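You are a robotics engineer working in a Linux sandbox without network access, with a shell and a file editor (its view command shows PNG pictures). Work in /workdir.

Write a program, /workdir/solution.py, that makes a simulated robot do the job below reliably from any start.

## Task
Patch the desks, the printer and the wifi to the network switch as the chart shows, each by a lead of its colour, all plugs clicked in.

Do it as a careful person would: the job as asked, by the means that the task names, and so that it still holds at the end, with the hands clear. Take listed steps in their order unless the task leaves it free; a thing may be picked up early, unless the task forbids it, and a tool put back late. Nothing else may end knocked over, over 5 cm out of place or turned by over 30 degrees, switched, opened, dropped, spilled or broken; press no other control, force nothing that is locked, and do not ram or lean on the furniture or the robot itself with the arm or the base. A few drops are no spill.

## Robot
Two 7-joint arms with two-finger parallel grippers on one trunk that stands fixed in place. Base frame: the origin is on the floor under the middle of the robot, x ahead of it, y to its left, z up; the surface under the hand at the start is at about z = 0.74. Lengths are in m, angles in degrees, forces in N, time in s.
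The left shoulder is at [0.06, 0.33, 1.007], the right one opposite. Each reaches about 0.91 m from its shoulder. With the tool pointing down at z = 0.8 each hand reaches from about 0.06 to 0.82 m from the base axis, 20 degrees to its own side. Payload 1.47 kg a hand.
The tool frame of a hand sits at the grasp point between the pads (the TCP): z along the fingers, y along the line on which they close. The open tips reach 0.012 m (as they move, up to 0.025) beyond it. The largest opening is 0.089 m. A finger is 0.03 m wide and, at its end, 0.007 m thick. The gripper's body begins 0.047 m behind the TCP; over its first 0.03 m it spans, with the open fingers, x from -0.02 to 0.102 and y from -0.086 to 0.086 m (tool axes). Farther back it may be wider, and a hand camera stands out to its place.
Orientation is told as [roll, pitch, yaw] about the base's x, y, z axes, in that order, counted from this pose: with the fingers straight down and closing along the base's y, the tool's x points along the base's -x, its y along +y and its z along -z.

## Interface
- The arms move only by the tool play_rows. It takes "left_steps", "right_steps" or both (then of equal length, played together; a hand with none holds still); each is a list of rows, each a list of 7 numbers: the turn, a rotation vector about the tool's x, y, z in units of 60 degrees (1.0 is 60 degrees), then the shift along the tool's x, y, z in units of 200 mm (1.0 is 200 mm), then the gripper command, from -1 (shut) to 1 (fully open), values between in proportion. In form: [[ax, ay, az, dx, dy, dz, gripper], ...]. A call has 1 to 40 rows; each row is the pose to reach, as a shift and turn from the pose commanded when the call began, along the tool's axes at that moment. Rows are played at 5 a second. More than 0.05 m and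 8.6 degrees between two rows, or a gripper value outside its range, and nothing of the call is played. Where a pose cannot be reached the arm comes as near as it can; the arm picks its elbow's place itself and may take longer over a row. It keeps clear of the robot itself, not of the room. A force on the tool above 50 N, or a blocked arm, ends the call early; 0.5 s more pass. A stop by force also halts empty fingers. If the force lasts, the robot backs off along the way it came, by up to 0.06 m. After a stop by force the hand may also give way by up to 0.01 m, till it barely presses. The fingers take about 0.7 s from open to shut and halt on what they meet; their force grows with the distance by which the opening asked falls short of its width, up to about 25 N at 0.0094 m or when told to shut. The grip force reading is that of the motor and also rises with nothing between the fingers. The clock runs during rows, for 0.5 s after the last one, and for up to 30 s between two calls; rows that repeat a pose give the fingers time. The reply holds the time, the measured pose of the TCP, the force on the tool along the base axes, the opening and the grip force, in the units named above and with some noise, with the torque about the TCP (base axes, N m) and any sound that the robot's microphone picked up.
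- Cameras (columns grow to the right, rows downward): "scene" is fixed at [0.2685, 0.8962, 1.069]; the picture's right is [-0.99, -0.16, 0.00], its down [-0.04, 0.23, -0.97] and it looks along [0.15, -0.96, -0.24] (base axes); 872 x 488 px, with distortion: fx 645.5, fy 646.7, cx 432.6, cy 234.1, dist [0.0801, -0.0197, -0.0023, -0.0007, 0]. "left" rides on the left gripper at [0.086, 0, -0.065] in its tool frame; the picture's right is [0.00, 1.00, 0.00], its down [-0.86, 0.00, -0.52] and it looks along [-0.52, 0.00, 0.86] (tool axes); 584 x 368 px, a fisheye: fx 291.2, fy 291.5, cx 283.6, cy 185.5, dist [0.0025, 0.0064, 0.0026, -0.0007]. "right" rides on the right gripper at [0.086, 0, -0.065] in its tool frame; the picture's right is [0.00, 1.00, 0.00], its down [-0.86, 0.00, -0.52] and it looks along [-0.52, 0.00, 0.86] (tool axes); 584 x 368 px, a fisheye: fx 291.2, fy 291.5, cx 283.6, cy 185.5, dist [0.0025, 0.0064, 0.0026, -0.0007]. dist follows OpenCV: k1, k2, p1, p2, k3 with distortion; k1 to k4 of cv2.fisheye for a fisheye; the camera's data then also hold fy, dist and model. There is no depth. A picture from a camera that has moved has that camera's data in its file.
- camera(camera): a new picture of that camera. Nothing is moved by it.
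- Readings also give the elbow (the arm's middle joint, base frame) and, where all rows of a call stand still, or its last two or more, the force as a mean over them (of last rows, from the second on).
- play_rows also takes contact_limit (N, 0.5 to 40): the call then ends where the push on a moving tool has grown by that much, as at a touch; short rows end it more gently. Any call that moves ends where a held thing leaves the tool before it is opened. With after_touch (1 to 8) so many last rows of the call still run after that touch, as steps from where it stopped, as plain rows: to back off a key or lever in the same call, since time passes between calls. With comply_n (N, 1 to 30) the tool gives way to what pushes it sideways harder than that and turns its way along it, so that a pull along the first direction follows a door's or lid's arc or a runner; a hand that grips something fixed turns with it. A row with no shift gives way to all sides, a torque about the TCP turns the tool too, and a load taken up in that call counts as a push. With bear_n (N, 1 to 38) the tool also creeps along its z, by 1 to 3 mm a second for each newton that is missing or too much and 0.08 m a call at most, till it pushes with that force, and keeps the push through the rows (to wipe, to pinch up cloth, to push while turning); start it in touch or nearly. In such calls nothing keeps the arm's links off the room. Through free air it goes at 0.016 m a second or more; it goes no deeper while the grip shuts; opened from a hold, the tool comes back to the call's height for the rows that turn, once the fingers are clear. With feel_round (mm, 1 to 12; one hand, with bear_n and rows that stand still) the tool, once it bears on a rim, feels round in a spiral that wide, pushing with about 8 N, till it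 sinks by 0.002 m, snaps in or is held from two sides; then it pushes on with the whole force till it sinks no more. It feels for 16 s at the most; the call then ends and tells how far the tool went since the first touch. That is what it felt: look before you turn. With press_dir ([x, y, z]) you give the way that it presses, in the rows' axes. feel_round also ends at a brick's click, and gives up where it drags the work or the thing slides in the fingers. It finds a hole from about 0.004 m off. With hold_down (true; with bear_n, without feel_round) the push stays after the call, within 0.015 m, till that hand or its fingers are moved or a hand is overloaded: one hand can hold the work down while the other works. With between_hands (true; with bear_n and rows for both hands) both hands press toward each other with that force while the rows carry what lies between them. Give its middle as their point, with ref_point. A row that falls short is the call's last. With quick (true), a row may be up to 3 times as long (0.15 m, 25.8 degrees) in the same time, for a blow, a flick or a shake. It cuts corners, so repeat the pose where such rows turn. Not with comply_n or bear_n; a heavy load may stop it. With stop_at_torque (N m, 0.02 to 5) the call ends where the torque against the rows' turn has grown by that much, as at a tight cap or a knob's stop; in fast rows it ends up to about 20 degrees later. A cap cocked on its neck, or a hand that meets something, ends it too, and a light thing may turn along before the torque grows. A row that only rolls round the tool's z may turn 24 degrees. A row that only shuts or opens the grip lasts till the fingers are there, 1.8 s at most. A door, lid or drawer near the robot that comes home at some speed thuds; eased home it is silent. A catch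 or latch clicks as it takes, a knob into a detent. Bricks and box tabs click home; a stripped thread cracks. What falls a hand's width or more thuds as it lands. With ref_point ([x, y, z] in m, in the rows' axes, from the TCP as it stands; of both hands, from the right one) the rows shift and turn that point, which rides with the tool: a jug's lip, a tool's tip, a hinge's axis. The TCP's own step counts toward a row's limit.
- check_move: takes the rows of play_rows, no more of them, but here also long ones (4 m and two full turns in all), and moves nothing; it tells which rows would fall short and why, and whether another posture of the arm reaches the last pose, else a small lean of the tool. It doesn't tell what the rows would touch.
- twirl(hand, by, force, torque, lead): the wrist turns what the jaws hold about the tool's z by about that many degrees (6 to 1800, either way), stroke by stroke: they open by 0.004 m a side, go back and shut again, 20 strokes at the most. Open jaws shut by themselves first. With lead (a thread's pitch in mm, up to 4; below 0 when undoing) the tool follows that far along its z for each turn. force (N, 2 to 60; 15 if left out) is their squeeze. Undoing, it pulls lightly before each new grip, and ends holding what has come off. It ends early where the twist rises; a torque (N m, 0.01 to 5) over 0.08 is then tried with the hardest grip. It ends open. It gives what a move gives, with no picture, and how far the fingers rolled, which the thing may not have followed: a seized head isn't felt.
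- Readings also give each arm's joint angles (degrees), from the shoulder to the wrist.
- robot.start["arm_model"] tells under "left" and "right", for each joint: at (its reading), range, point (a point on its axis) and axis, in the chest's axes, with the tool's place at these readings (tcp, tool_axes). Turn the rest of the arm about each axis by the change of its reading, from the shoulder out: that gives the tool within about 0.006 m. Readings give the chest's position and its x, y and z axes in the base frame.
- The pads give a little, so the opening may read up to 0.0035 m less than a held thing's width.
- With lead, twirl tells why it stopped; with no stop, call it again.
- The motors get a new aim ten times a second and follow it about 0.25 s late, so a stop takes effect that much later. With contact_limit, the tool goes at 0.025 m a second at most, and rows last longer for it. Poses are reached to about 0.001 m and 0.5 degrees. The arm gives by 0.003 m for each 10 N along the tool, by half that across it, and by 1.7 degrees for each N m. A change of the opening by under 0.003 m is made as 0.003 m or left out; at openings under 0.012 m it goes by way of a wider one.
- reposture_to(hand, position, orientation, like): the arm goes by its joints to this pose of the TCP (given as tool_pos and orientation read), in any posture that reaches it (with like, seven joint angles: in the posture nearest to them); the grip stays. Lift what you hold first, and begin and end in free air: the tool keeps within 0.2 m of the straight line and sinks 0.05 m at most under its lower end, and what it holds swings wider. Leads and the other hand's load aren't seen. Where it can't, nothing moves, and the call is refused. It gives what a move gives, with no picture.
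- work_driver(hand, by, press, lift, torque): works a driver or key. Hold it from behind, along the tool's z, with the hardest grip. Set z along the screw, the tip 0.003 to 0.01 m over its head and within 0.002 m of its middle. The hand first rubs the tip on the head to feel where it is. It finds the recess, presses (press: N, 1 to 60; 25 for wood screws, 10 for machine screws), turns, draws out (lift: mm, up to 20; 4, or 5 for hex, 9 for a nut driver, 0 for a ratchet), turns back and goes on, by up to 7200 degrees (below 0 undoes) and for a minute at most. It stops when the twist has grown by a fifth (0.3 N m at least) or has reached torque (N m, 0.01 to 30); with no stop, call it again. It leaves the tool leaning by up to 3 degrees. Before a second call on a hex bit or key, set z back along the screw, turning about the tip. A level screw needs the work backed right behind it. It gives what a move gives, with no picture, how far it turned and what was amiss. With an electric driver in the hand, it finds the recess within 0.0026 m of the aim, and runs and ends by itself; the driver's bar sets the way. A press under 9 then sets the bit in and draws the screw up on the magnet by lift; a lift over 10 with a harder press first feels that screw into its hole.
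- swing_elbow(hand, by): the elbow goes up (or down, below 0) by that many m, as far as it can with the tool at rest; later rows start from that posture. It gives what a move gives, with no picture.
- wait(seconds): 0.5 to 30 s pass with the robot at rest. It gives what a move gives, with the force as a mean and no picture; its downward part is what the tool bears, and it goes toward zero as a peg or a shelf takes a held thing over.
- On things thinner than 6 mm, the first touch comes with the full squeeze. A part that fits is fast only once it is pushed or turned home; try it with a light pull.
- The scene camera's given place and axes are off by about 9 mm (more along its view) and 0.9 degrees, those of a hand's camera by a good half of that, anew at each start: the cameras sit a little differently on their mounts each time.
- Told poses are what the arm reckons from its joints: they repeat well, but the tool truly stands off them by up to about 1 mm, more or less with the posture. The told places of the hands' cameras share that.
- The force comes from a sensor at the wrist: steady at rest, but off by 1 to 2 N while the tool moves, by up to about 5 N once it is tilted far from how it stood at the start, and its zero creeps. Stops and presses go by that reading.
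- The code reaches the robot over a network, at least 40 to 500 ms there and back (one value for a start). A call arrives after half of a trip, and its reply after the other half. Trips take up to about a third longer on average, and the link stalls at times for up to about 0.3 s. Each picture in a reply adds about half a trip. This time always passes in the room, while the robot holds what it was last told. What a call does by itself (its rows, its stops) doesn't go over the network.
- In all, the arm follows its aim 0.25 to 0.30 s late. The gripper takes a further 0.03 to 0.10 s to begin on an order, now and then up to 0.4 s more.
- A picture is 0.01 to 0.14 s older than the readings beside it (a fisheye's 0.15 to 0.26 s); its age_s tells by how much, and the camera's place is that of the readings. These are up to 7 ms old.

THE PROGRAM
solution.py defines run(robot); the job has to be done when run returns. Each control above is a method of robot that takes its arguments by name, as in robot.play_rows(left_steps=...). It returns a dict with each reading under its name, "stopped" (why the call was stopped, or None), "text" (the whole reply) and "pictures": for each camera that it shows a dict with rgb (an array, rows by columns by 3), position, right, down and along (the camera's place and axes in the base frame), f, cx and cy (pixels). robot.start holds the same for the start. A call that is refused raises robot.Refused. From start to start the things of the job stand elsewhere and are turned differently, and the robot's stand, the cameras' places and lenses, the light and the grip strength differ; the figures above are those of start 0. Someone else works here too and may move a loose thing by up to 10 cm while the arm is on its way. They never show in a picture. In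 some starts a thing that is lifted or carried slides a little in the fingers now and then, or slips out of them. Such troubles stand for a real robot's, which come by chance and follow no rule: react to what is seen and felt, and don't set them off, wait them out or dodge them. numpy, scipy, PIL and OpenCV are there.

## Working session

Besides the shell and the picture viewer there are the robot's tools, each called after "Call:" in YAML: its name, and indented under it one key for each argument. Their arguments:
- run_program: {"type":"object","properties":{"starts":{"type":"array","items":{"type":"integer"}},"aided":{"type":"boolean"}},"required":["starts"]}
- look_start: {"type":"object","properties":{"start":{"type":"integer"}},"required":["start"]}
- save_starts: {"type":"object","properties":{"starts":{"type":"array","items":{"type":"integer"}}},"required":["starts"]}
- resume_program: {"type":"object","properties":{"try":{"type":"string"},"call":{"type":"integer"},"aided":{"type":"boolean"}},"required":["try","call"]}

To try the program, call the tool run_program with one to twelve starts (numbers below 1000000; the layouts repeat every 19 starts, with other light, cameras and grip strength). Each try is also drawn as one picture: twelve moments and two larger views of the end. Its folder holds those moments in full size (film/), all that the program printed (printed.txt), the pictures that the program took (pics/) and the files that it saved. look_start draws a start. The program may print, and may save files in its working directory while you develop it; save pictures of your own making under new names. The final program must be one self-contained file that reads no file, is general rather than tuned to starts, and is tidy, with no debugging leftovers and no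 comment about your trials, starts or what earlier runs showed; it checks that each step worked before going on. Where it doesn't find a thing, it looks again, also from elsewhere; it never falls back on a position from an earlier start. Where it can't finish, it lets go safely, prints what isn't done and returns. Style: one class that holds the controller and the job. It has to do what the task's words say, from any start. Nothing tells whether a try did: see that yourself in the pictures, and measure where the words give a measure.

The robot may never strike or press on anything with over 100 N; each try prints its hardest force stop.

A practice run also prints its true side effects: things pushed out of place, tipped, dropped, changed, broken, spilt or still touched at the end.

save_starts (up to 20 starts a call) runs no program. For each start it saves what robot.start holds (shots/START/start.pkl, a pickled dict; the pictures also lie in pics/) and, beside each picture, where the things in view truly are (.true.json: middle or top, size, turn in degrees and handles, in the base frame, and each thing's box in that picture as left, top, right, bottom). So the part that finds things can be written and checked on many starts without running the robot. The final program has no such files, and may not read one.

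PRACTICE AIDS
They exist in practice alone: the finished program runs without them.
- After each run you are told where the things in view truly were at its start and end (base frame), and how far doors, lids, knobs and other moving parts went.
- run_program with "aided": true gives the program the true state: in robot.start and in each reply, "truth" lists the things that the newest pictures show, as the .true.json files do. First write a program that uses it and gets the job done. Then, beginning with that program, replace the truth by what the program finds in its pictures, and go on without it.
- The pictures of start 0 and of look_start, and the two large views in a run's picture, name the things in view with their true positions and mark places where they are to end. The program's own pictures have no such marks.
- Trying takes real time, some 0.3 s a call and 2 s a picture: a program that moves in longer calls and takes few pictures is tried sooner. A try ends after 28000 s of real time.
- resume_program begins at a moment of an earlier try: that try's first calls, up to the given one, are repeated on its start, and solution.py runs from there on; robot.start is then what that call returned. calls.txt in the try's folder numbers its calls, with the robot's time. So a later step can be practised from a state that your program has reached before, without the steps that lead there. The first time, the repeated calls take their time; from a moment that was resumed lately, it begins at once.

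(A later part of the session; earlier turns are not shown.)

```bash
cd /workdir; cat > lib0.py <<'E'
import numpy as np, time, pickle, os
from scipy.spatial.transform import Rotation as Rot
R0=np.diag([-1.,1.,-1.])
def Rof(o): return Rot.from_euler('xyz',o,degrees=True).as_matrix()@R0
class Ctl:
    def __init__(s,robot):
        s.r=robot; s.last=robot.start; s.n=0; s.log=[]
        s.p={h:np.array(s.last[h+'_tool_pos']) for h in('left','right')}
        s.R={h:Rof(s.last[h+'_orientation']) for h in('left','right')}
        s.g={h:s.last[h+'_opening']/0.089*2-1 for h in('left','right')}
        for h in s.g: s.g[h]=float(np.clip(s.g[h],-1,1))
    def meas(s,h): return np.array(s.last[h+'_tool_pos']),Rof(s.last[h+'_orientation'])
    def rows(s,h,p,R,g,n):
        dp=s.R[h].T@(p-s.p[h]); rv=Rot.from_matrix(s.R[h].T@R).as_rotvec(degrees=True)
        return [[*(rv*k/n/60),*(dp*k/n/0.2),g] for k in range(1,n+1)]
    def go(s,h,p=None,o=None,w=None,step=0.03,hold=0,verbose=True,**kw):
        p=s.p[h] if p is None else np.array(p,float)
        R=s.R[h] if o is None else (Rof(o) if np.ndim(o)==1 else o)
        g=s.g[h] if w is None else float(np.clip(w/0.089*2-1,-1,1))
        ang=np.degrees(Rot.from_matrix(s.R[h].T@R).magnitude())
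        n=int(max(1,np.ceil(np.linalg.norm(p-s.p[h])/step),np.ceil(ang/7)))
        rows=s.rows(h,p,R,g,n); rows+= [rows[-1]]*hold
        t=time.time()
        s.last=s.r.play_rows(**{h+'_steps':[[float(x) for x in r] for r in rows]},**kw)
        s.p[h],s.R[h],s.g[h]=p,R,g
        L=s.last
        if L['stopped']: s.p[h],s.R[h]=s.meas(h)
        if verbose: print(f"go {h} {np.round(p,4)} t={L['clock']} pos={L[h+'_tool_pos']} o={L[h+'_orientation']} F={L[h+'_ft_force']} T={L[h+'_wrist_torque']} w={L[h+'_opening']} ff={L[h+'_finger_force']} stop={L['stopped']} pics={list(L.get('pictures',{}))} real={time.time()-t:.1f}",flush=True)
        return L
    def shot(s,c,tag=''):
        t=time.time()
        L=s.r.camera(camera=c)
        s.log.append(dict(tag=tag,cam=c,reply={k:v for k,v in L.items() if k!='pictures'},pic=L['pictures'][c],state={k:v for k,v in s.last.items() if k!='pictures'}))
        print('shot',len(s.log)-1,c,tag,f'{time.time()-t:.1f}',flush=True)
        return L
    def save(s,name='log.pkl'): pickle.dump(s.log,open(name,'wb'))
E
cat > mk.sh <<'E'
#!/bin/bash
# concatenate files into solution.py
cat "$@" > /workdir/solution.py
E
chmod +x mk.sh
cat > e1.py <<'E'
def run(robot):
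    print(os.getcwd(), os.listdir('.'), os.path.exists('/workdir/lib0.py'))
    c=Ctl(robot)
    L=c.go('left',[0.50,0.12,0.90],[0,0,0]); print(L['text']); print(L.keys())
    L=c.shot('left'); print(L['text']); print(L.keys())
    c.go('left',[0.52,0.12,0.82],[0,0,0]); c.shot('left')
    c.go('left',[0.52,0.12,0.80],[0,-30,0]); c.shot('left'); c.shot('scene')
    c.go('left',[0.52,0.18,0.80],[0,-30,20]); c.shot('left')
    c.go('left',[0.52,0.06,0.80],[0,-30,-20]); c.shot('left')
    c.go('left',[0.45,0.085,0.79],[0,0,0],w=0.03); c.shot('left'); c.shot('scene')
    c.go('left',[0.45,0.085,0.79],[0,0,0],w=0.014); c.shot('left'); c.shot('scene')
    c.go('left',[0.45,0.30,0.95],[0,0,0],w=0.089)
    c.go('right',[0.50,-0.10,0.90],[0,0,0]); c.shot('right')
    c.go('right',[0.52,-0.10,0.82],[0,0,0]); c.shot('right')
    c.go('right',[0.52,-0.10,0.80],[0,-30,0]); c.shot('right')
    c.go('right',[0.52,-0.05,0.80],[0,-30,20]); c.shot('right')
    c.go('right',[0.52,-0.15,0.80],[0,-30,-20]); c.shot('right')
    c.go('right',[0.47,-0.05,0.785],[0,0,0]); c.shot('right')
    c.go('right',[0.47,-0.17,0.785],[0,0,0]); c.shot('right')
    c.go('right',[0.50,-0.05,0.80],[0,30,0]); c.shot('right')
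    c.save()
E
./mk.sh lib0.py e1.py
```

```text
(no output)
```

Call:
run_program:
  starts: [0]
  aided: true

```text
start 0: the program ran to its end; ended at 37 s after 34 calls; force stops 0; side effects: none; picture: runs/002_start0/film.png
truly, at the start (base frame, m): blue patch lead middle [0.292, 0.064, 0.743]; blue plug middle [0.411, 0.107, 0.746], turned -79.0 degrees; blue plug middle [0.419, 0.068, 0.746], turned -79.0 degrees; blue patch lead middle [0.31, -0.146, 0.743]; blue plug middle [0.432, -0.162, 0.746], turned -107.0 degrees; blue plug middle [0.434, -0.178, 0.746], turned -100.0 degrees; blue patch lead middle [0.338, 0.355, 0.743]; blue plug middle [0.463, 0.361, 0.746], turned -94.0 degrees; blue plug middle [0.463, 0.343, 0.746], turned -88.0 degrees; green patch lead middle [0.34, 0.0, 0.748]; green plug middle [0.457, -0.039, 0.747], turned 77.0 degrees; green plug middle [0.435, -0.078, 0.746], turned 45.0 degrees; green patch lead middle [0.399, 0.152, 0.743]; green plug middle [0.524, 0.135, 0.746], turned -104.0 degrees; green plug middle [0.514, 0.096, 0.746], turned -104.0 degrees; green patch lead middle [0.463, -0.289, 0.743]
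truly, at the end (base frame, m): blue patch lead middle [0.292, 0.064, 0.743]; blue plug middle [0.411, 0.107, 0.746], turned -79.0 degrees; blue plug middle [0.419, 0.068, 0.746], turned -79.0 degrees; blue patch lead middle [0.31, -0.146, 0.743]; blue plug middle [0.432, -0.162, 0.746], turned -107.0 degrees; blue plug middle [0.434, -0.178, 0.746], turned -100.0 degrees; blue patch lead middle [0.338, 0.355, 0.743]; blue plug middle [0.463, 0.361, 0.746], turned -94.0 degrees; blue plug middle [0.463, 0.343, 0.746], turned -88.0 degrees; green patch lead middle [0.34, 0.0, 0.748]; green plug middle [0.457, -0.039, 0.747], turned 77.0 degrees; green plug middle [0.435, -0.078, 0.746], turned 45.0 degrees; green patch lead middle [0.399, 0.152, 0.743]; green plug middle [0.524, 0.135, 0.746], turned -104.0 degrees; green plug middle [0.514, 0.096, 0.746], turned -104.0 degrees; green patch lead middle [0.463, -0.289, 0.743]
9 ff=0.0 stop=None pics=[] real=1.1
shot 2 left  1.0
shot 3 scene  0.8
go left [0.52 0.18 0.8 ] t=7.9 pos=[0.5148, 0.1746, 0.7987] o=[0.0, -29.7, 18.5] F=[-10.0, -5.7, 1.2] T=[0.01, 0.02, -0.57] w=0.0893 ff=0.3 stop=None pics=[] real=1.1
shot 4 left  0.8
go left [0.52 0.06 0.8 ] t=10.2 pos=[0.5145, 0.0641, 0.7975] o=[0.3, -29.3, -18.9] F=[-12.7, 6.7, 1.0] T=[0.1, 0.09, 0.81] w=0.0893 ff=0.4 stop=None pics=[] real=1.4
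shot 5 left  0.8
go left [0.45  0.085 0.79 ] t=12.6 pos=[0.4501, 0.0844, 0.7898] o=[-0.2, 0.1, 0.0] F=[0.3, -0.1, -0.1] T=[0.02, 0.04, 0.0] w=0.0296 ff=0.1 stop=None pics=[] real=1.2
shot 6 left  1.0
shot 7 scene  1.0
go left [0.45  0.085 0.79 ] t=14.5 pos=[0.4502, 0.0848, 0.7894] o=[-0.1, 0.1, -0.1] F=[0.2, -0.1, -0.1] T=[0.01, 0.02, 0.01] w=0.0137 ff=0.2 stop=None pics=[] real=0.8
shot 8 left  0.8
shot 9 scene  1.0
go left [0.45 0.3  0.95] t=18.2 pos=[0.4506, 0.3004, 0.9504] o=[-0.1, 0.0, 0.0] F=[0.2, -0.1, -0.2] T=[0.0, 0.03, -0.01] w=0.0885 ff=0.0 stop=None pics=[] real=1.7
go right [ 0.5 -0.1  0.9] t=20.8 pos=[0.501, -0.1, 0.9] o=[-0.1, 0.1, 0.0] F=[0.6, 0.1, 0.7] T=[-0.01, 0.07, 0.0] w=0.0889 ff=0.0 stop=None pics=[] real=1.5
shot 10 right  1.0
go right [ 0.52 -0.1   0.82] t=22.4 pos=[0.5205, -0.0993, 0.8204] o=[0.0, 0.0, 0.1] F=[0.6, 0.7, 0.8] T=[-0.11, 0.09, 0.01] w=0.0889 ff=0.0 stop=None pics=[] real=1.1
shot 11 right  0.8
go right [ 0.52 -0.1   0.8 ] t=24.6 pos=[0.5204, -0.0999, 0.8006] o=[-0.1, -30.2, 0.0] F=[0.1, 0.2, 0.5] T=[-0.06, 0.07, -0.01] w=0.0889 ff=0.0 stop=None pics=[] real=1.0
shot 12 right  0.8
go right [ 0.52 -0.05  0.8 ] t=26.3 pos=[0.5149, -0.0544, 0.7965] o=[-0.4, -29.4, 19.0] F=[-12.2, -5.9, 0.8] T=[-0.11, 0.08, -0.72] w=0.0893 ff=0.2 stop=None pics=[] real=0.9
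shot 13 right  1.1
go right [ 0.52 -0.15  0.8 ] t=28.7 pos=[0.5151, -0.1433, 0.8] o=[0.4, -29.8, -18.3] F=[-10.2, 6.0, 1.9] T=[0.08, 0.02, 0.64] w=0.0893 ff=0.1 stop=None pics=[] real=1.5
shot 14 right  0.9
go right [ 0.47  -0.05   0.785] t=31.8 pos=[0.4703, -0.0496, 0.7843] o=[0.2, -0.1, 0.2] F=[0.2, 0.3, 0.4] T=[-0.04, 0.04, 0.0] w=0.0889 ff=0.1 stop=None pics=[] real=1.9
shot 15 right  1.1
go right [ 0.47  -0.17   0.785] t=33.9 pos=[0.47, -0.1697, 0.7848] o=[0.3, -0.1, 0.3] F=[0.2, 0.0, -0.1] T=[0.0, 0.03, 0.0] w=0.0889 ff=0.0 stop=None pics=[] real=1.2
shot 16 right  0.8
go right [ 0.5  -0.05  0.8 ] t=36.8 pos=[0.4996, -0.0497, 0.8] o=[0.2, 30.0, 0.3] F=[0.2, 0.4, 0.5] T=[-0.02, -0.02, 0.02] w=0.0889 ff=0.1 stop=None pics=[] real=1.7
shot 17 right  0.8
```

```bash
cd /workdir; ls runs/002_start0 runs/002_start0/pics; head -70 runs/002_start0/printed.txt; cat runs/002_start0/calls.txt | head; cat > sheet.py <<'E'
import sys,cv2,numpy as np,glob
def sheet(files,out,cols=3,scale=1.0,flip=True):
    ims=[]
    for f in files:
        im=cv2.imread(f)
        if flip and 'scene' not in f and 'film' not in f: im=im[::-1,::-1].copy()
        ims.append((im,f))
    H=max(i.shape[0] for i,_ in ims); W=max(i.shape[1] for i,_ in ims)
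    o=[]
    for im,f in ims:
        b=np.zeros((H,W,3),np.uint8); b[:im.shape[0],:im.shape[1]]=im
        if scale!=1: b=cv2.resize(b,None,fx=scale,fy=scale,interpolation=cv2.INTER_CUBIC if scale>1 else cv2.INTER_AREA)
        cv2.putText(b,f.split('/')[-1][:-4],(4,b.shape[0]-6),0,0.5,(0,255,255),1); o.append(b)
    while len(o)%cols: o.append(np.zeros_like(o[0]))
    cv2.imwrite(out,np.vstack([np.hstack(o[k:k+cols]) for k in range(0,len(o),cols)]))
if __name__=='__main__':
    sheet(sys.argv[4:],sys.argv[1],int(sys.argv[2]),float(sys.argv[3]))
E
python3 sheet.py tmp/a.png 2 1.5 $(ls runs/002_start0/pics/*left.png | tail -7); python3 sheet.py tmp/b.png 2 1.5 $(ls runs/002_start0/pics/*right.png | tail -8)
```

```text
runs/002_start0:
calls.txt
film
film.png
log.pkl
pics
printed.txt
solution.py

runs/002_start0/pics:
000_left.json
000_left.png
000_right.json
000_right.png
000_scene.json
000_scene.png
002_left.json
002_left.png
004_left.json
004_left.png
007_left.json
007_left.png
008_scene.json
008_scene.png
010_left.json
010_left.png
012_left.json
012_left.png
015_left.json
015_left.png
016_scene.json
016_scene.png
018_left.json
018_left.png
019_scene.json
019_scene.png
023_right.json
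023_right.png
025_right.json
025_right.png
027_right.json
027_right.png
030_right.json
030_right.png
032_right.json
032_right.png
035_right.json
035_right.png
037_right.json
037_right.png
039_right.json
039_right.png
/workdir/runs/002_start0 ['.link', 'solution.py', 'printed.txt', 'pics'] True
go left [0.5  0.12 0.9 ] t=1.7 pos=[0.5005, 0.12, 0.9] o=[0.1, 0.1, 0.0] F=[0.4, -0.2, 0.2] T=[0.05, 0.07, 0.0] w=0.0889 ff=0.1 stop=None pics=[] real=1.0
clock: 1.7
left_tool_pos: [0.5005, 0.12, 0.9]
left_orientation: [0.1, 0.1, 0.0]
left_ft_force: [0.4, -0.2, 0.2]
left_wrist_torque: [0.05, 0.07, 0.0]
left_opening: 0.0889
left_finger_force: 0.1
left_joint angles: [38.5, 8.1, -13.5, 119.0, 2.3, 53.4, -156.2]
left_elbow: [0.1389, 0.283, 1.29]
right_tool_pos: [0.3527, -0.1698, 1.0944]
right_orientation: [-0.1, 0.0, 0.0]
right_ft_force: [0.0, 0.3, -0.1]
right_wrist_torque: [-0.04, 0.0, 0.0]
right_opening: 0.0889
right_finger_force: 0.0
right_joint angles: [63.1, -31.5, -24.8, 121.8, -12.7, 87.3, -137.8]
right_elbow: [0.0289, -0.4399, 1.2819]
left joints allow a turn about the tool's z of: [20.0, -360.0]
chest position: [0.0, -0.0001, 1.0071]
chest axes: [[1.0, 0.0, 0.0], [0.0, 1.0, 0.0], [0.0, 0.0, 1.0]]
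dict_keys(['stopped', 'text', 'clock', 'left_tool_pos', 'left_orientation', 'left_ft_force', 'left_wrist_torque', 'left_opening', 'left_finger_force', 'left_joint angles', 'left_elbow', 'right_tool_pos', 'right_orientation', 'right_ft_force', 'right_wrist_torque', 'right_opening', 'right_finger_force', 'right_joint angles', 'right_elbow', "left joints allow a turn about the tool's z of", 'chest position', 'chest axes', 'truth', 'pictures'])
shot 0 left  0.8
taken
dict_keys(['stopped', 'text', 'taken', 'truth', 'pictures'])
go left [0.52 0.12 0.82] t=3.4 pos=[0.5201, 0.1193, 0.8198] o=[0.0, 0.1, -0.1] F=[0.0, -0.3, 0.1] T=[0.05, -0.01, 0.0] w=0.0889 ff=0.2 stop=None pics=[] real=0.9
shot 1 left  0.8
go left [0.52 0.12 0.8 ] t=5.5 pos=[0.52, 0.1203, 0.7998] o=[-0.2, -29.8, 0.2] F=[0.1, 0.2, -0.4] T=[0.0, 0.0, 0.0] w=0.0889 ff=0.0 stop=None pics=[] real=1.1
shot 2 left  1.0
shot 3 scene  0.8
go left [0.52 0.18 0.8 ] t=7.9 pos=[0.5148, 0.1746, 0.7987] o=[0.0, -29.7, 18.5] F=[-10.0, -5.7, 1.2] T=[0.01, 0.02, -0.57] w=0.0893 ff=0.3 stop=None pics=[] real=1.1
shot 4 left  0.8
go left [0.52 0.06 0.8 ] t=10.2 pos=[0.5145, 0.0641, 0.7975] o=[0.3, -29.3, -18.9] F=[-12.7, 6.7, 1.0] T=[0.1, 0.09, 0.81] w=0.0893 ff=0.4 stop=None pics=[] real=1.4
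shot 5 left  0.8
go left [0.45  0.085 0.79 ] t=12.6 pos=[0.4501, 0.0844, 0.7898] o=[-0.2, 0.1, 0.0] F=[0.3, -0.1, -0.1] T=[0.02, 0.04, 0.0] w=0.0296 ff=0.1 stop=None pics=[] real=1.2
shot 6 left  1.0
shot 7 scene  1.0
go left [0.45  0.085 0.79 ] t=14.5 pos=[0.4502, 0.0848, 0.7894] o=[-0.1, 0.1, -0.1] F=[0.2, -0.1, -0.1] T=[0.01, 0.02, 0.01] w=0.0137 ff=0.2 stop=None pics=[] real=0.8
shot 8 left  0.8
shot 9 scene  1.0
go left [0.45 0.3  0.95] t=18.2 pos=[0.4506, 0.3004, 0.9504] o=[-0.1, 0.0, 0.0] F=[0.2, -0.1, -0.2] T=[0.0, 0.03, -0.01] w=0.0885 ff=0.0 stop=None pics=[] real=1.7
go right [ 0.5 -0.1  0.9] t=20.8 pos=[0.501, -0.1, 0.9] o=[-0.1, 0.1, 0.0] F=[0.6, 0.1, 0.7] T=[-0.01, 0.07, 0.0] w=0.0889 ff=0.0 stop=None pics=[] real=1.5
shot 10 right  1.0
go right [ 0.52 -0.1   0.82] t=22.4 pos=[0.5205, -0.0993, 0.8204] o=[0.0, 0.0, 0.1] F=[0.6, 0.7, 0.8] T=[-0.11, 0.09, 0.01] w=0.0889 ff=0.0 stop=None pics=[] real=1.1
shot 11 right  0.8
go right [ 0.52 -0.1   0.8 ] t=24.6 pos=[0.5204, -0.0999, 0.8006] o=[-0.1, -30.2, 0.0] F=[0.1, 0.2, 0.5] T=[-0.06, 0.07, -0.01] w=0.0889 ff=0.0 stop=None pics=[] real=1.0
shot 12 right  0.8
go right [ 0.52 -0.05  0.8 ] t=26.3 pos=[0.5149, -0.0544, 0.7965] o=[-0.4, -29.4, 19.0] F=[-12.2, -5.9, 0.8] T=[-0.11, 0.08, -0.72] w=0.0893 ff=0.2 stop=None pics=[] real=0.9
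shot 13 right  1.1
go right [ 0.52 -0.15  0.8 ] t=28.7 pos=[0.5151, -0.1433, 0.8] o=[0.4, -29.8, -18.3] F=[-10.2, 6.0, 1.9] T=[0.08, 0.02, 0.64] w=0.0893 ff=0.1 stop=None pics=[] real=1.5
shot 14 right  0.9
go right [ 0.47  -0.05   0.785] t=31.8 pos=[0.4703, -0.0496, 0.7843] o=[0.2, -0.1, 0.2] F=[0.2, 0.3, 0.4] T=[-0.04, 0.04, 0.0] w=0.0889 ff=0.1 stop=None pics=[] real=1.9
shot 15 right  1.1
go right [ 0.47  -0.17   0.785] t=33.9 pos=[0.47, -0.1697, 0.7848] o=[0.3, -0.1, 0.3] F=[0.2, 0.0, -0.1] T=[0.0, 0.03, 0.0] w=0.0889 ff=0.0 stop=None pics=[] real=1.2
shot 16 right  0.8
go right [ 0.5  -0.05  0.8 ] t=36.8 pos=[0.4996, -0.0497, 0.8] o=[0.2, 30.0, 0.3] F=[0.2, 0.4, 0.5] T=[-0.02, -0.02, 0.02] w=0.0889 ff=0.1 stop=None pics=[] real=1.7
shot 17 right  0.8
1 1.7 s play_rows
2 1.9 s camera
3 3.4 s play_rows
4 3.7 s camera
5 5.5 s play_rows
6 5.8 s camera
7 6.2 s camera
8 7.9 s play_rows
9 8.2 s camera
10 10.2 s play_rows
```

View /workdir/tmp/a.png

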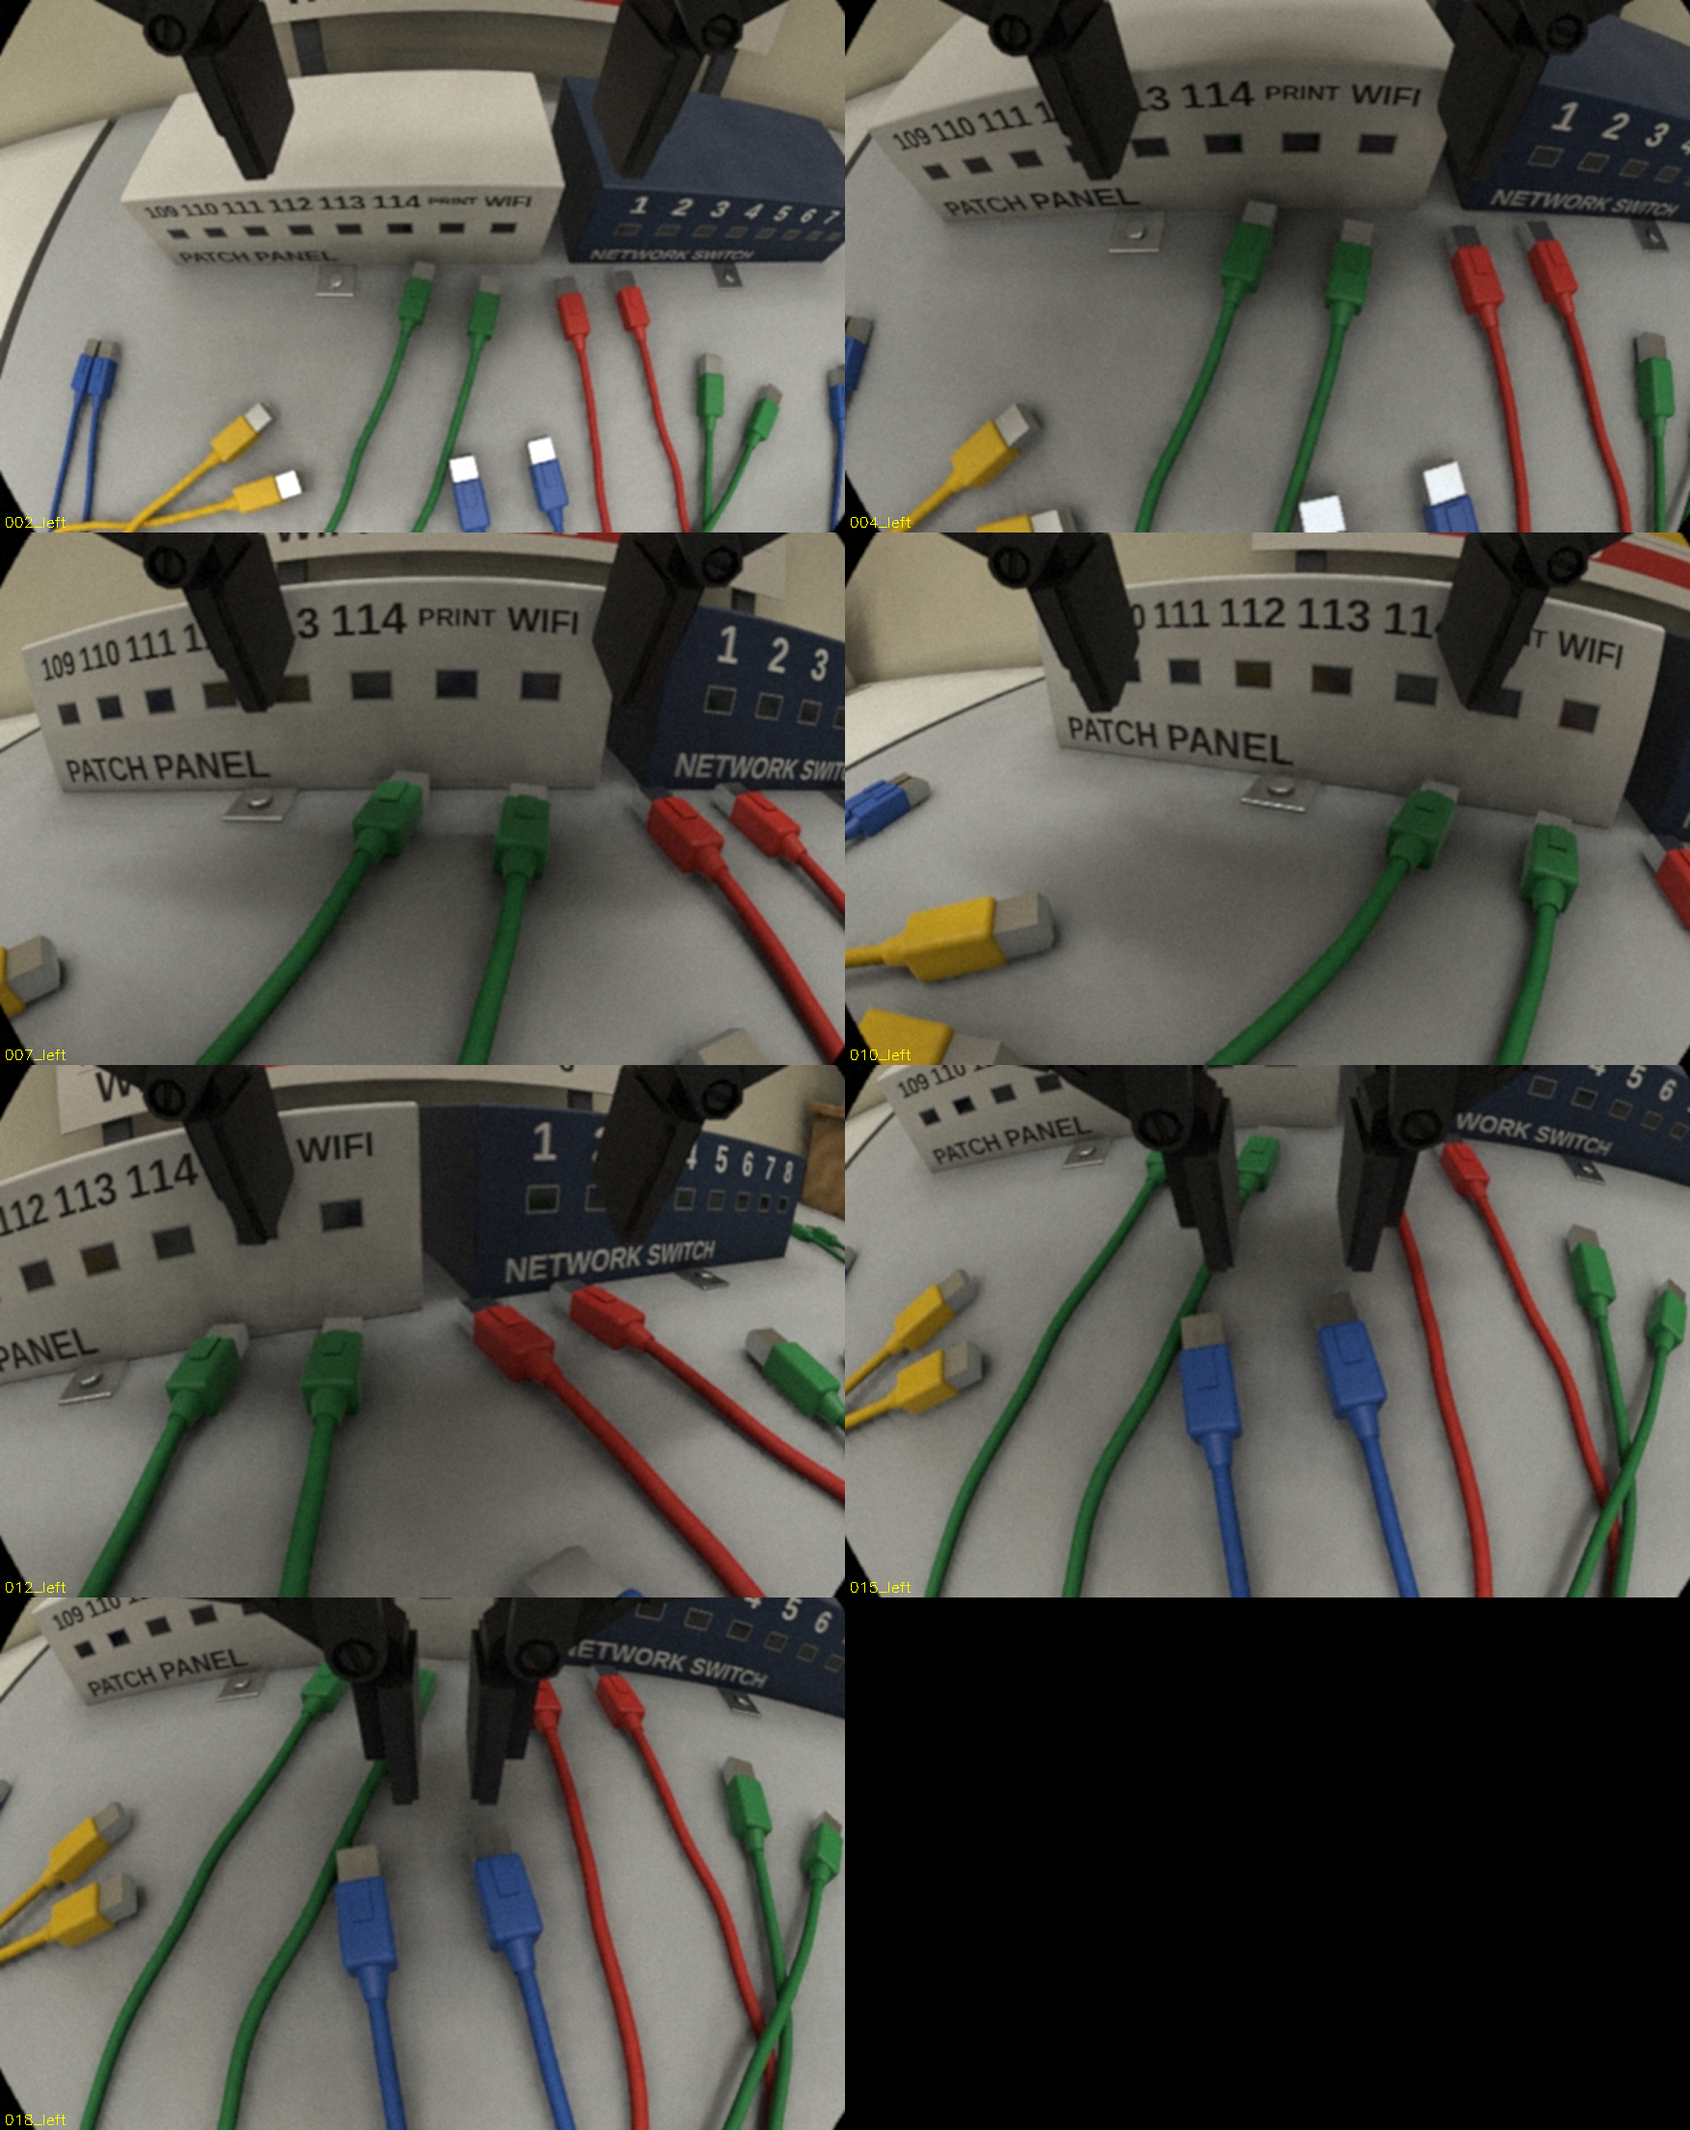

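View /workdir/tmp/b.png

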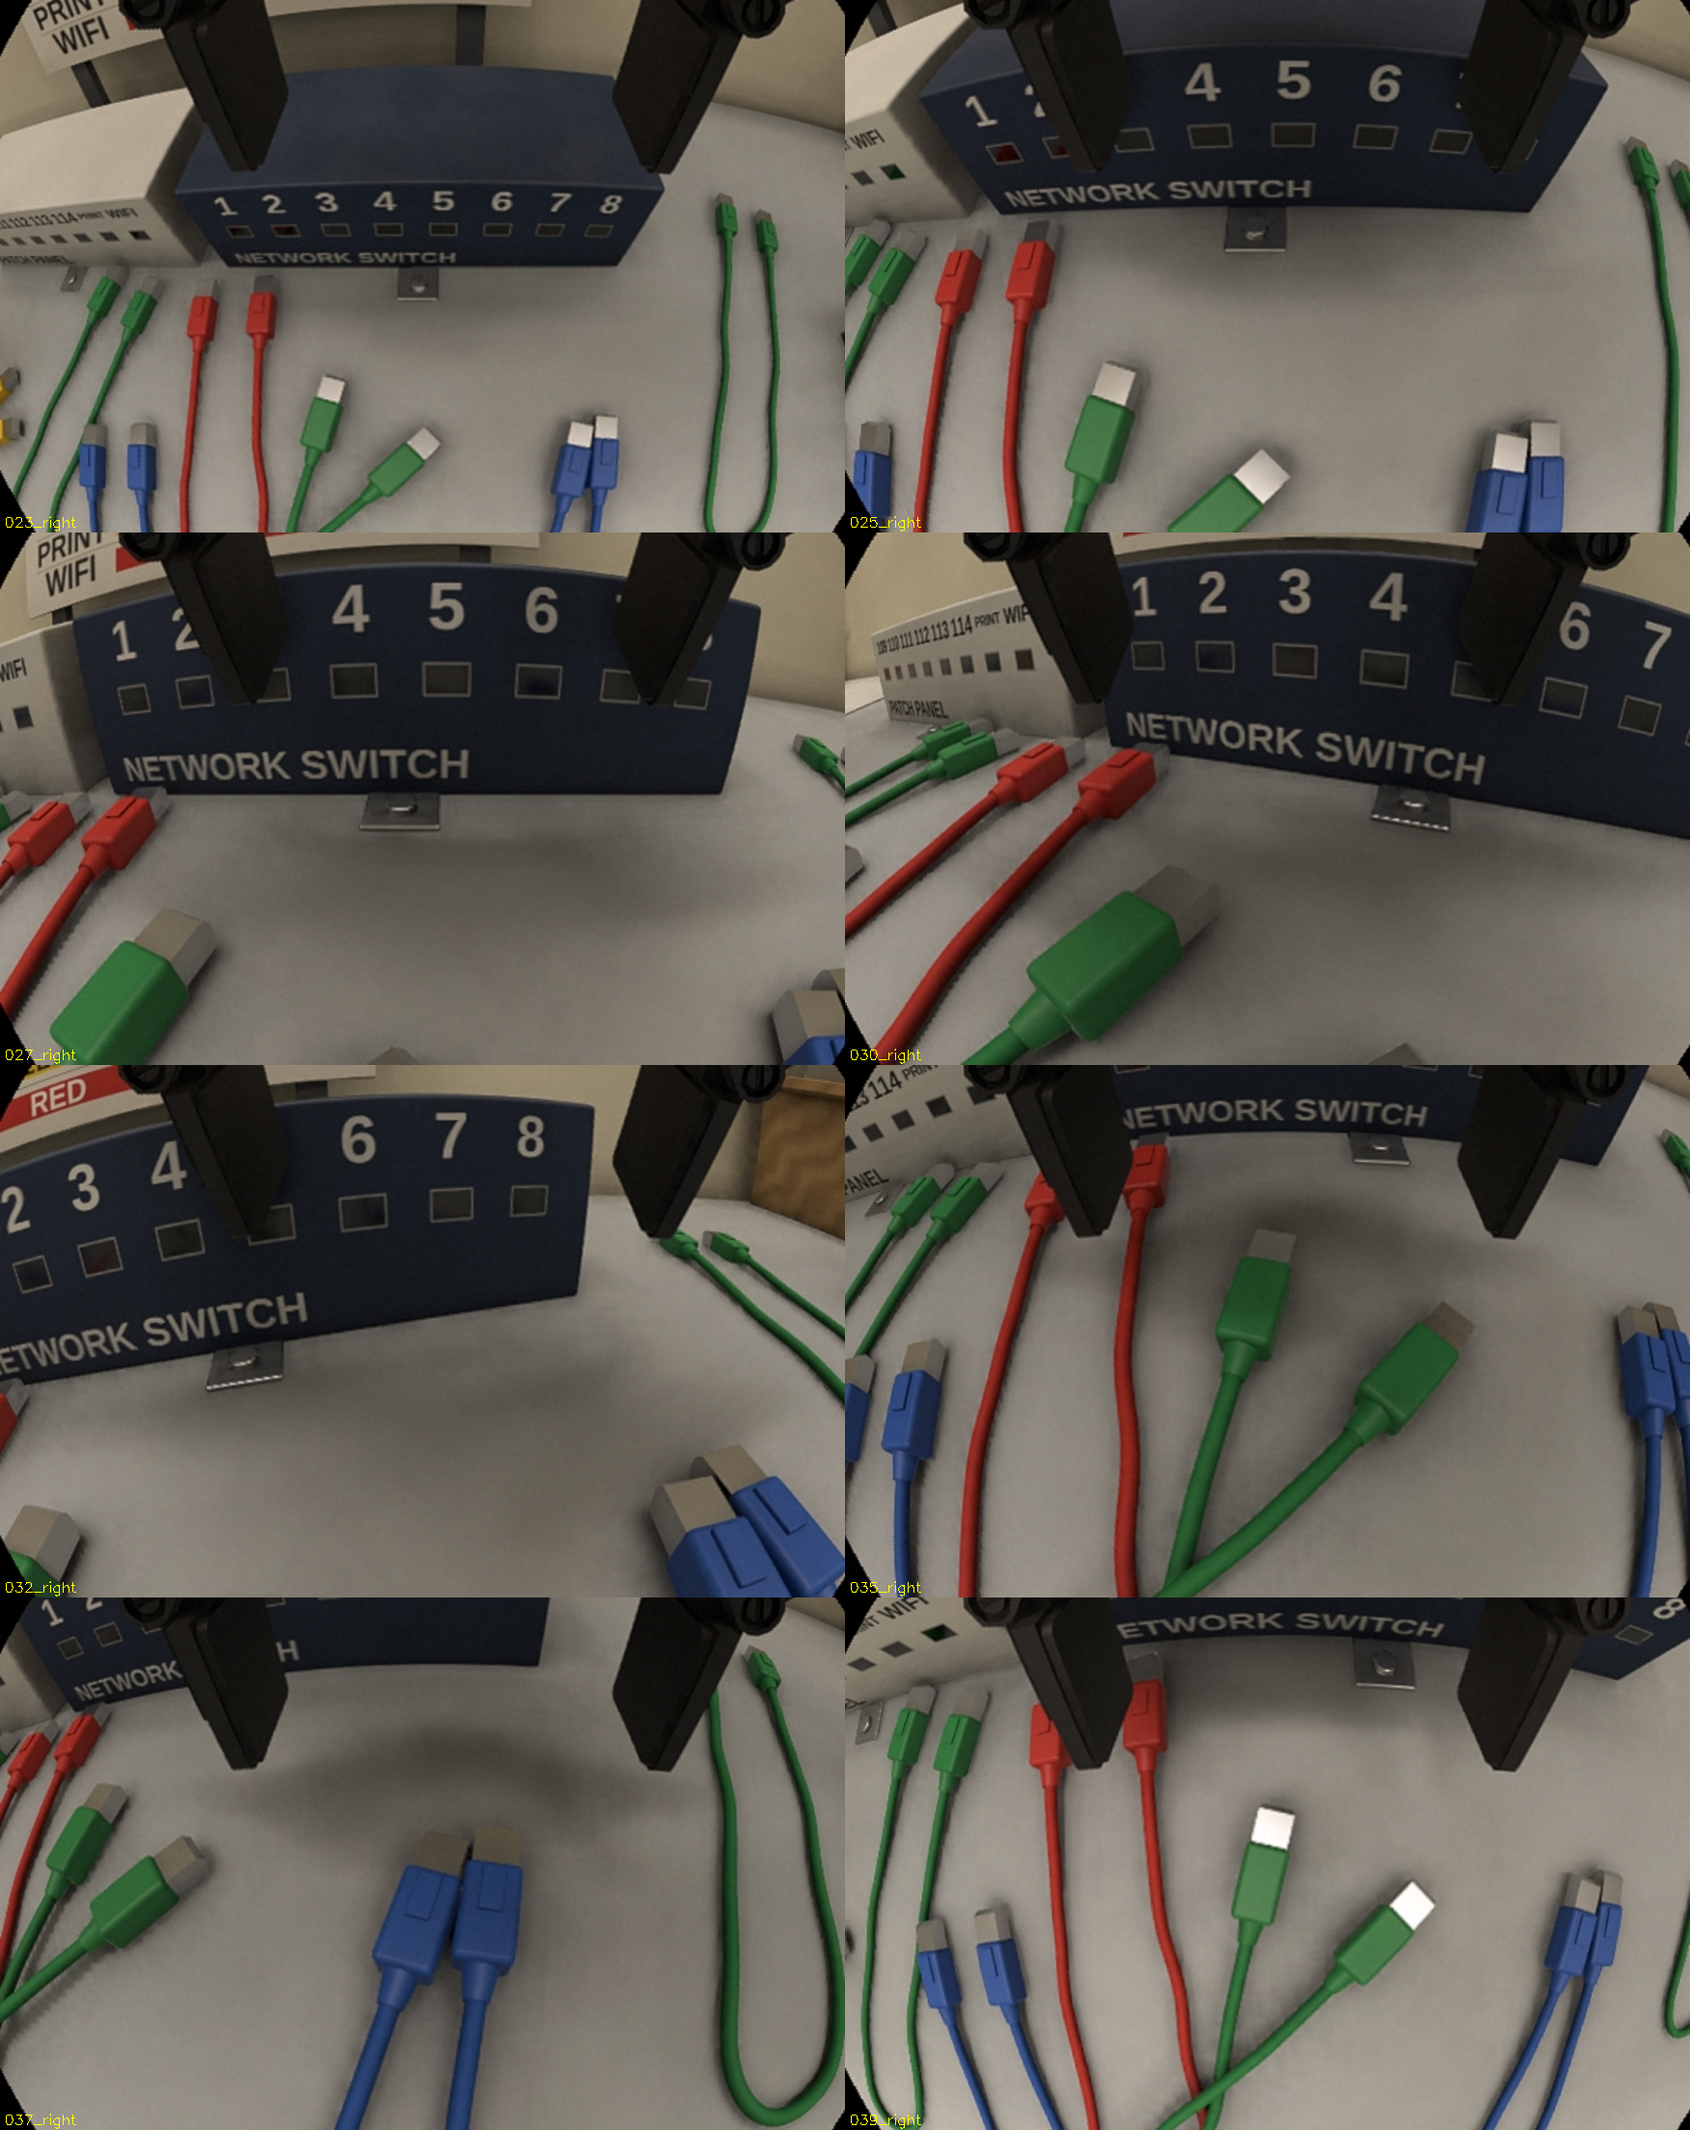

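```bash
cd /workdir; cat > geo.py <<'E'
import numpy as np, cv2, pickle
from scipy.spatial.transform import Rotation as Rot
R0=np.diag([-1.,1.,-1.])
def Rof(o): return Rot.from_euler('xyz',o,degrees=True).as_matrix()@R0
class Cam:
    def __init__(s,pic,fix=None):
        s.rgb=pic['rgb']; s.f=np.array([pic['f'],pic.get('fy',pic['f'])]); s.c=np.array([pic['cx'],pic['cy']]); s.k=np.array(pic['dist']); s.model=pic['model']
        A=np.array([pic['right'],pic['down'],pic['along']],float).T
        u,_,vt=np.linalg.svd(A); s.R0=u@vt; s.p0=np.array(pic['position'],float)
        s.set(np.zeros(6) if fix is None else fix)
    def set(s,fix):
        s.p=s.p0+s.R0@fix[:3]; s.R=s.R0@Rot.from_rotvec(fix[3:6]).as_matrix(); return s
    def proj(s,P):
        q=(np.asarray(P,float)-s.p)@s.R
        if s.model=='fisheye':
            r=np.hypot(q[...,0],q[...,1]); t=np.arctan2(r,q[...,2]); t2=t*t
            d=t*(1+t2*(s.k[0]+t2*(s.k[1]+t2*(s.k[2]+t2*s.k[3]))))
            return q[...,:2]*(d/np.maximum(r,1e-12))[...,None]*s.f+s.c
        x=q[...,0]/q[...,2]; y=q[...,1]/q[...,2]; r2=x*x+y*y; k1,k2,p1,p2,k3=s.k
        g=1+r2*(k1+r2*(k2+r2*k3))
        return np.stack([x*g+2*p1*x*y+p2*(r2+2*x*x),y*g+p1*(r2+2*y*y)+2*p2*x*y],-1)*s.f+s.c
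    def ray(s,uv):
        m=(np.asarray(uv,float)-s.c)/s.f; d=np.linalg.norm(m,axis=-1); t=d.copy()
        for _ in range(6):
            t2=t*t; t=d/(1+t2*(s.k[0]+t2*(s.k[1]+t2*(s.k[2]+t2*s.k[3]))))
        v=np.concatenate([m*(np.sin(t)/np.maximum(d,1e-12))[...,None],np.cos(t)[...,None]],-1)
        return v@s.R.T
    def warp(s,P):
        uv=s.proj(P).astype(np.float32)
        return cv2.remap(s.rgb,uv[...,0],uv[...,1],cv2.INTER_CUBIC)
    def face(s,x,y0,y1,z0,z1,res):
        Y,Z=np.meshgrid(np.arange(y0,y1,-res),np.arange(z1,z0,-res))
        return s.warp(np.stack([np.full_like(Y,x),Y,Z],-1))
    def top(s,z,x0,x1,y0,y1,res):
        Y,X=np.meshgrid(np.arange(y1,y0,-res),np.arange(x1,x0,-res))
        return s.warp(np.stack([X,Y,np.full_like(Y,z)],-1))
def save(name,im,scale=1):
    if scale!=1: im=cv2.resize(im,None,fx=scale,fy=scale,interpolation=cv2.INTER_CUBIC if scale>1 else cv2.INTER_AREA)
    cv2.imwrite(name,im[:,:,::-1] if im.ndim==3 else im)
E
cat > t1.py <<'E'
from geo import *
L=pickle.load(open('runs/002_start0/log.pkl','rb'))
ims=[Cam(L[i]['pic']).face(0.554,0.30,-0.26,0.735,0.83,0.00035) for i in (0,2,4,10,12,14)]
save('tmp/a.png',np.vstack(ims))
for i in range(3):
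    s=L[i]['state']; R=Rof(s['left_orientation']); c=Cam(L[i]['pic']); print(R.T@(c.p-s['left_tool_pos']),(R.T@c.R).round(4))
print(L[0]['reply']['truth'])
E
python3 t1.py | cut -c1-1500
```

```text
[ 0.08551489 -0.00038524 -0.06575162] [[-1.50e-03 -8.56e-01 -5.17e-01]
 [ 1.00e+00 -1.10e-03 -1.10e-03]
 [ 4.00e-04 -5.17e-01  8.56e-01]]
[ 0.08511476 -0.00014835 -0.06575155] [[-1.000e-04 -8.560e-01 -5.169e-01]
 [ 1.000e+00 -8.000e-04  1.000e-03]
 [-1.300e-03 -5.169e-01  8.560e-01]]
[ 0.08558523 -0.00095677 -0.06606749] [[-2.500e-03 -8.562e-01 -5.167e-01]
 [ 1.000e+00 -2.300e-03 -1.100e-03]
 [-2.000e-04 -5.167e-01  8.562e-01]]
[{'name': 'blue patch lead', 'centre': [0.292, 0.064, 0.743], 'corners': [[0.199, 0.065, 0.742], [0.205, 0.036, 0.742], [0.398, 0.064, 0.746], [0.39, 0.103, 0.746]], 'top_z': 0.746}, {'name': 'blue plug', 'centre': [0.411, 0.107, 0.746], 'size': [0.014, 0.012, 0.047], 'yaw': -79.0, 'tilt': 90, 'foot_top_z': [0.74, 0.752]}, {'name': 'blue plug', 'centre': [0.419, 0.068, 0.746], 'size': [0.014, 0.012, 0.047], 'yaw': -79.0, 'tilt': 90, 'foot_top_z': [0.74, 0.752]}, {'name': 'blue patch lead', 'centre': [0.31, -0.146, 0.743], 'corners': [[0.22, -0.146, 0.742], [0.413, -0.175, 0.746], [0.411, -0.156, 0.746], [0.222, -0.117, 0.742]], 'top_z': 0.746}, {'name': 'blue plug', 'centre': [0.432, -0.162, 0.746], 'size': [0.014, 0.012, 0.047], 'yaw': -107.0, 'tilt': 90, 'foot_top_z': [0.74, 0.752]}, {'name': 'blue plug', 'centre': [0.434, -0.178, 0.746], 'size': [0.014, 0.012, 0.047], 'yaw': -100.0, 'tilt': 90, 'foot_top_z': [0.74, 0.752]}, {'name': 'blue patch lead', 'centre': [0.338, 0.355, 0.743], 'corners': [[0.247, 0.345, 0.742], [0.441, 0.343, 0.746], [0.441, 0.362, 0.746], [0.247, 0.375, 0.742]], 'top_z': 0.746}, {'name': 'blue plug', 'centre': [0.463, 0.361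, 0.746], 'size': [0.014, 0.012, 0.047], 'yaw': -94.0, 'tilt': 90, 'foot_top_z': [0.74, 0.752]}, {'name': 'blue plug', 'centre': [0.463, 0.343, 0.746], 'size': [0.014, 0.012, 0.047], 'yaw': -88.0, 'tilt': 90, 'foot_top_z': [0.74, 0.752]}, {'name': 'green patch lead', 'centre': [0.34, 0.0, 0.748], 'corners': [[0.252, 0.035, 0.747]
```

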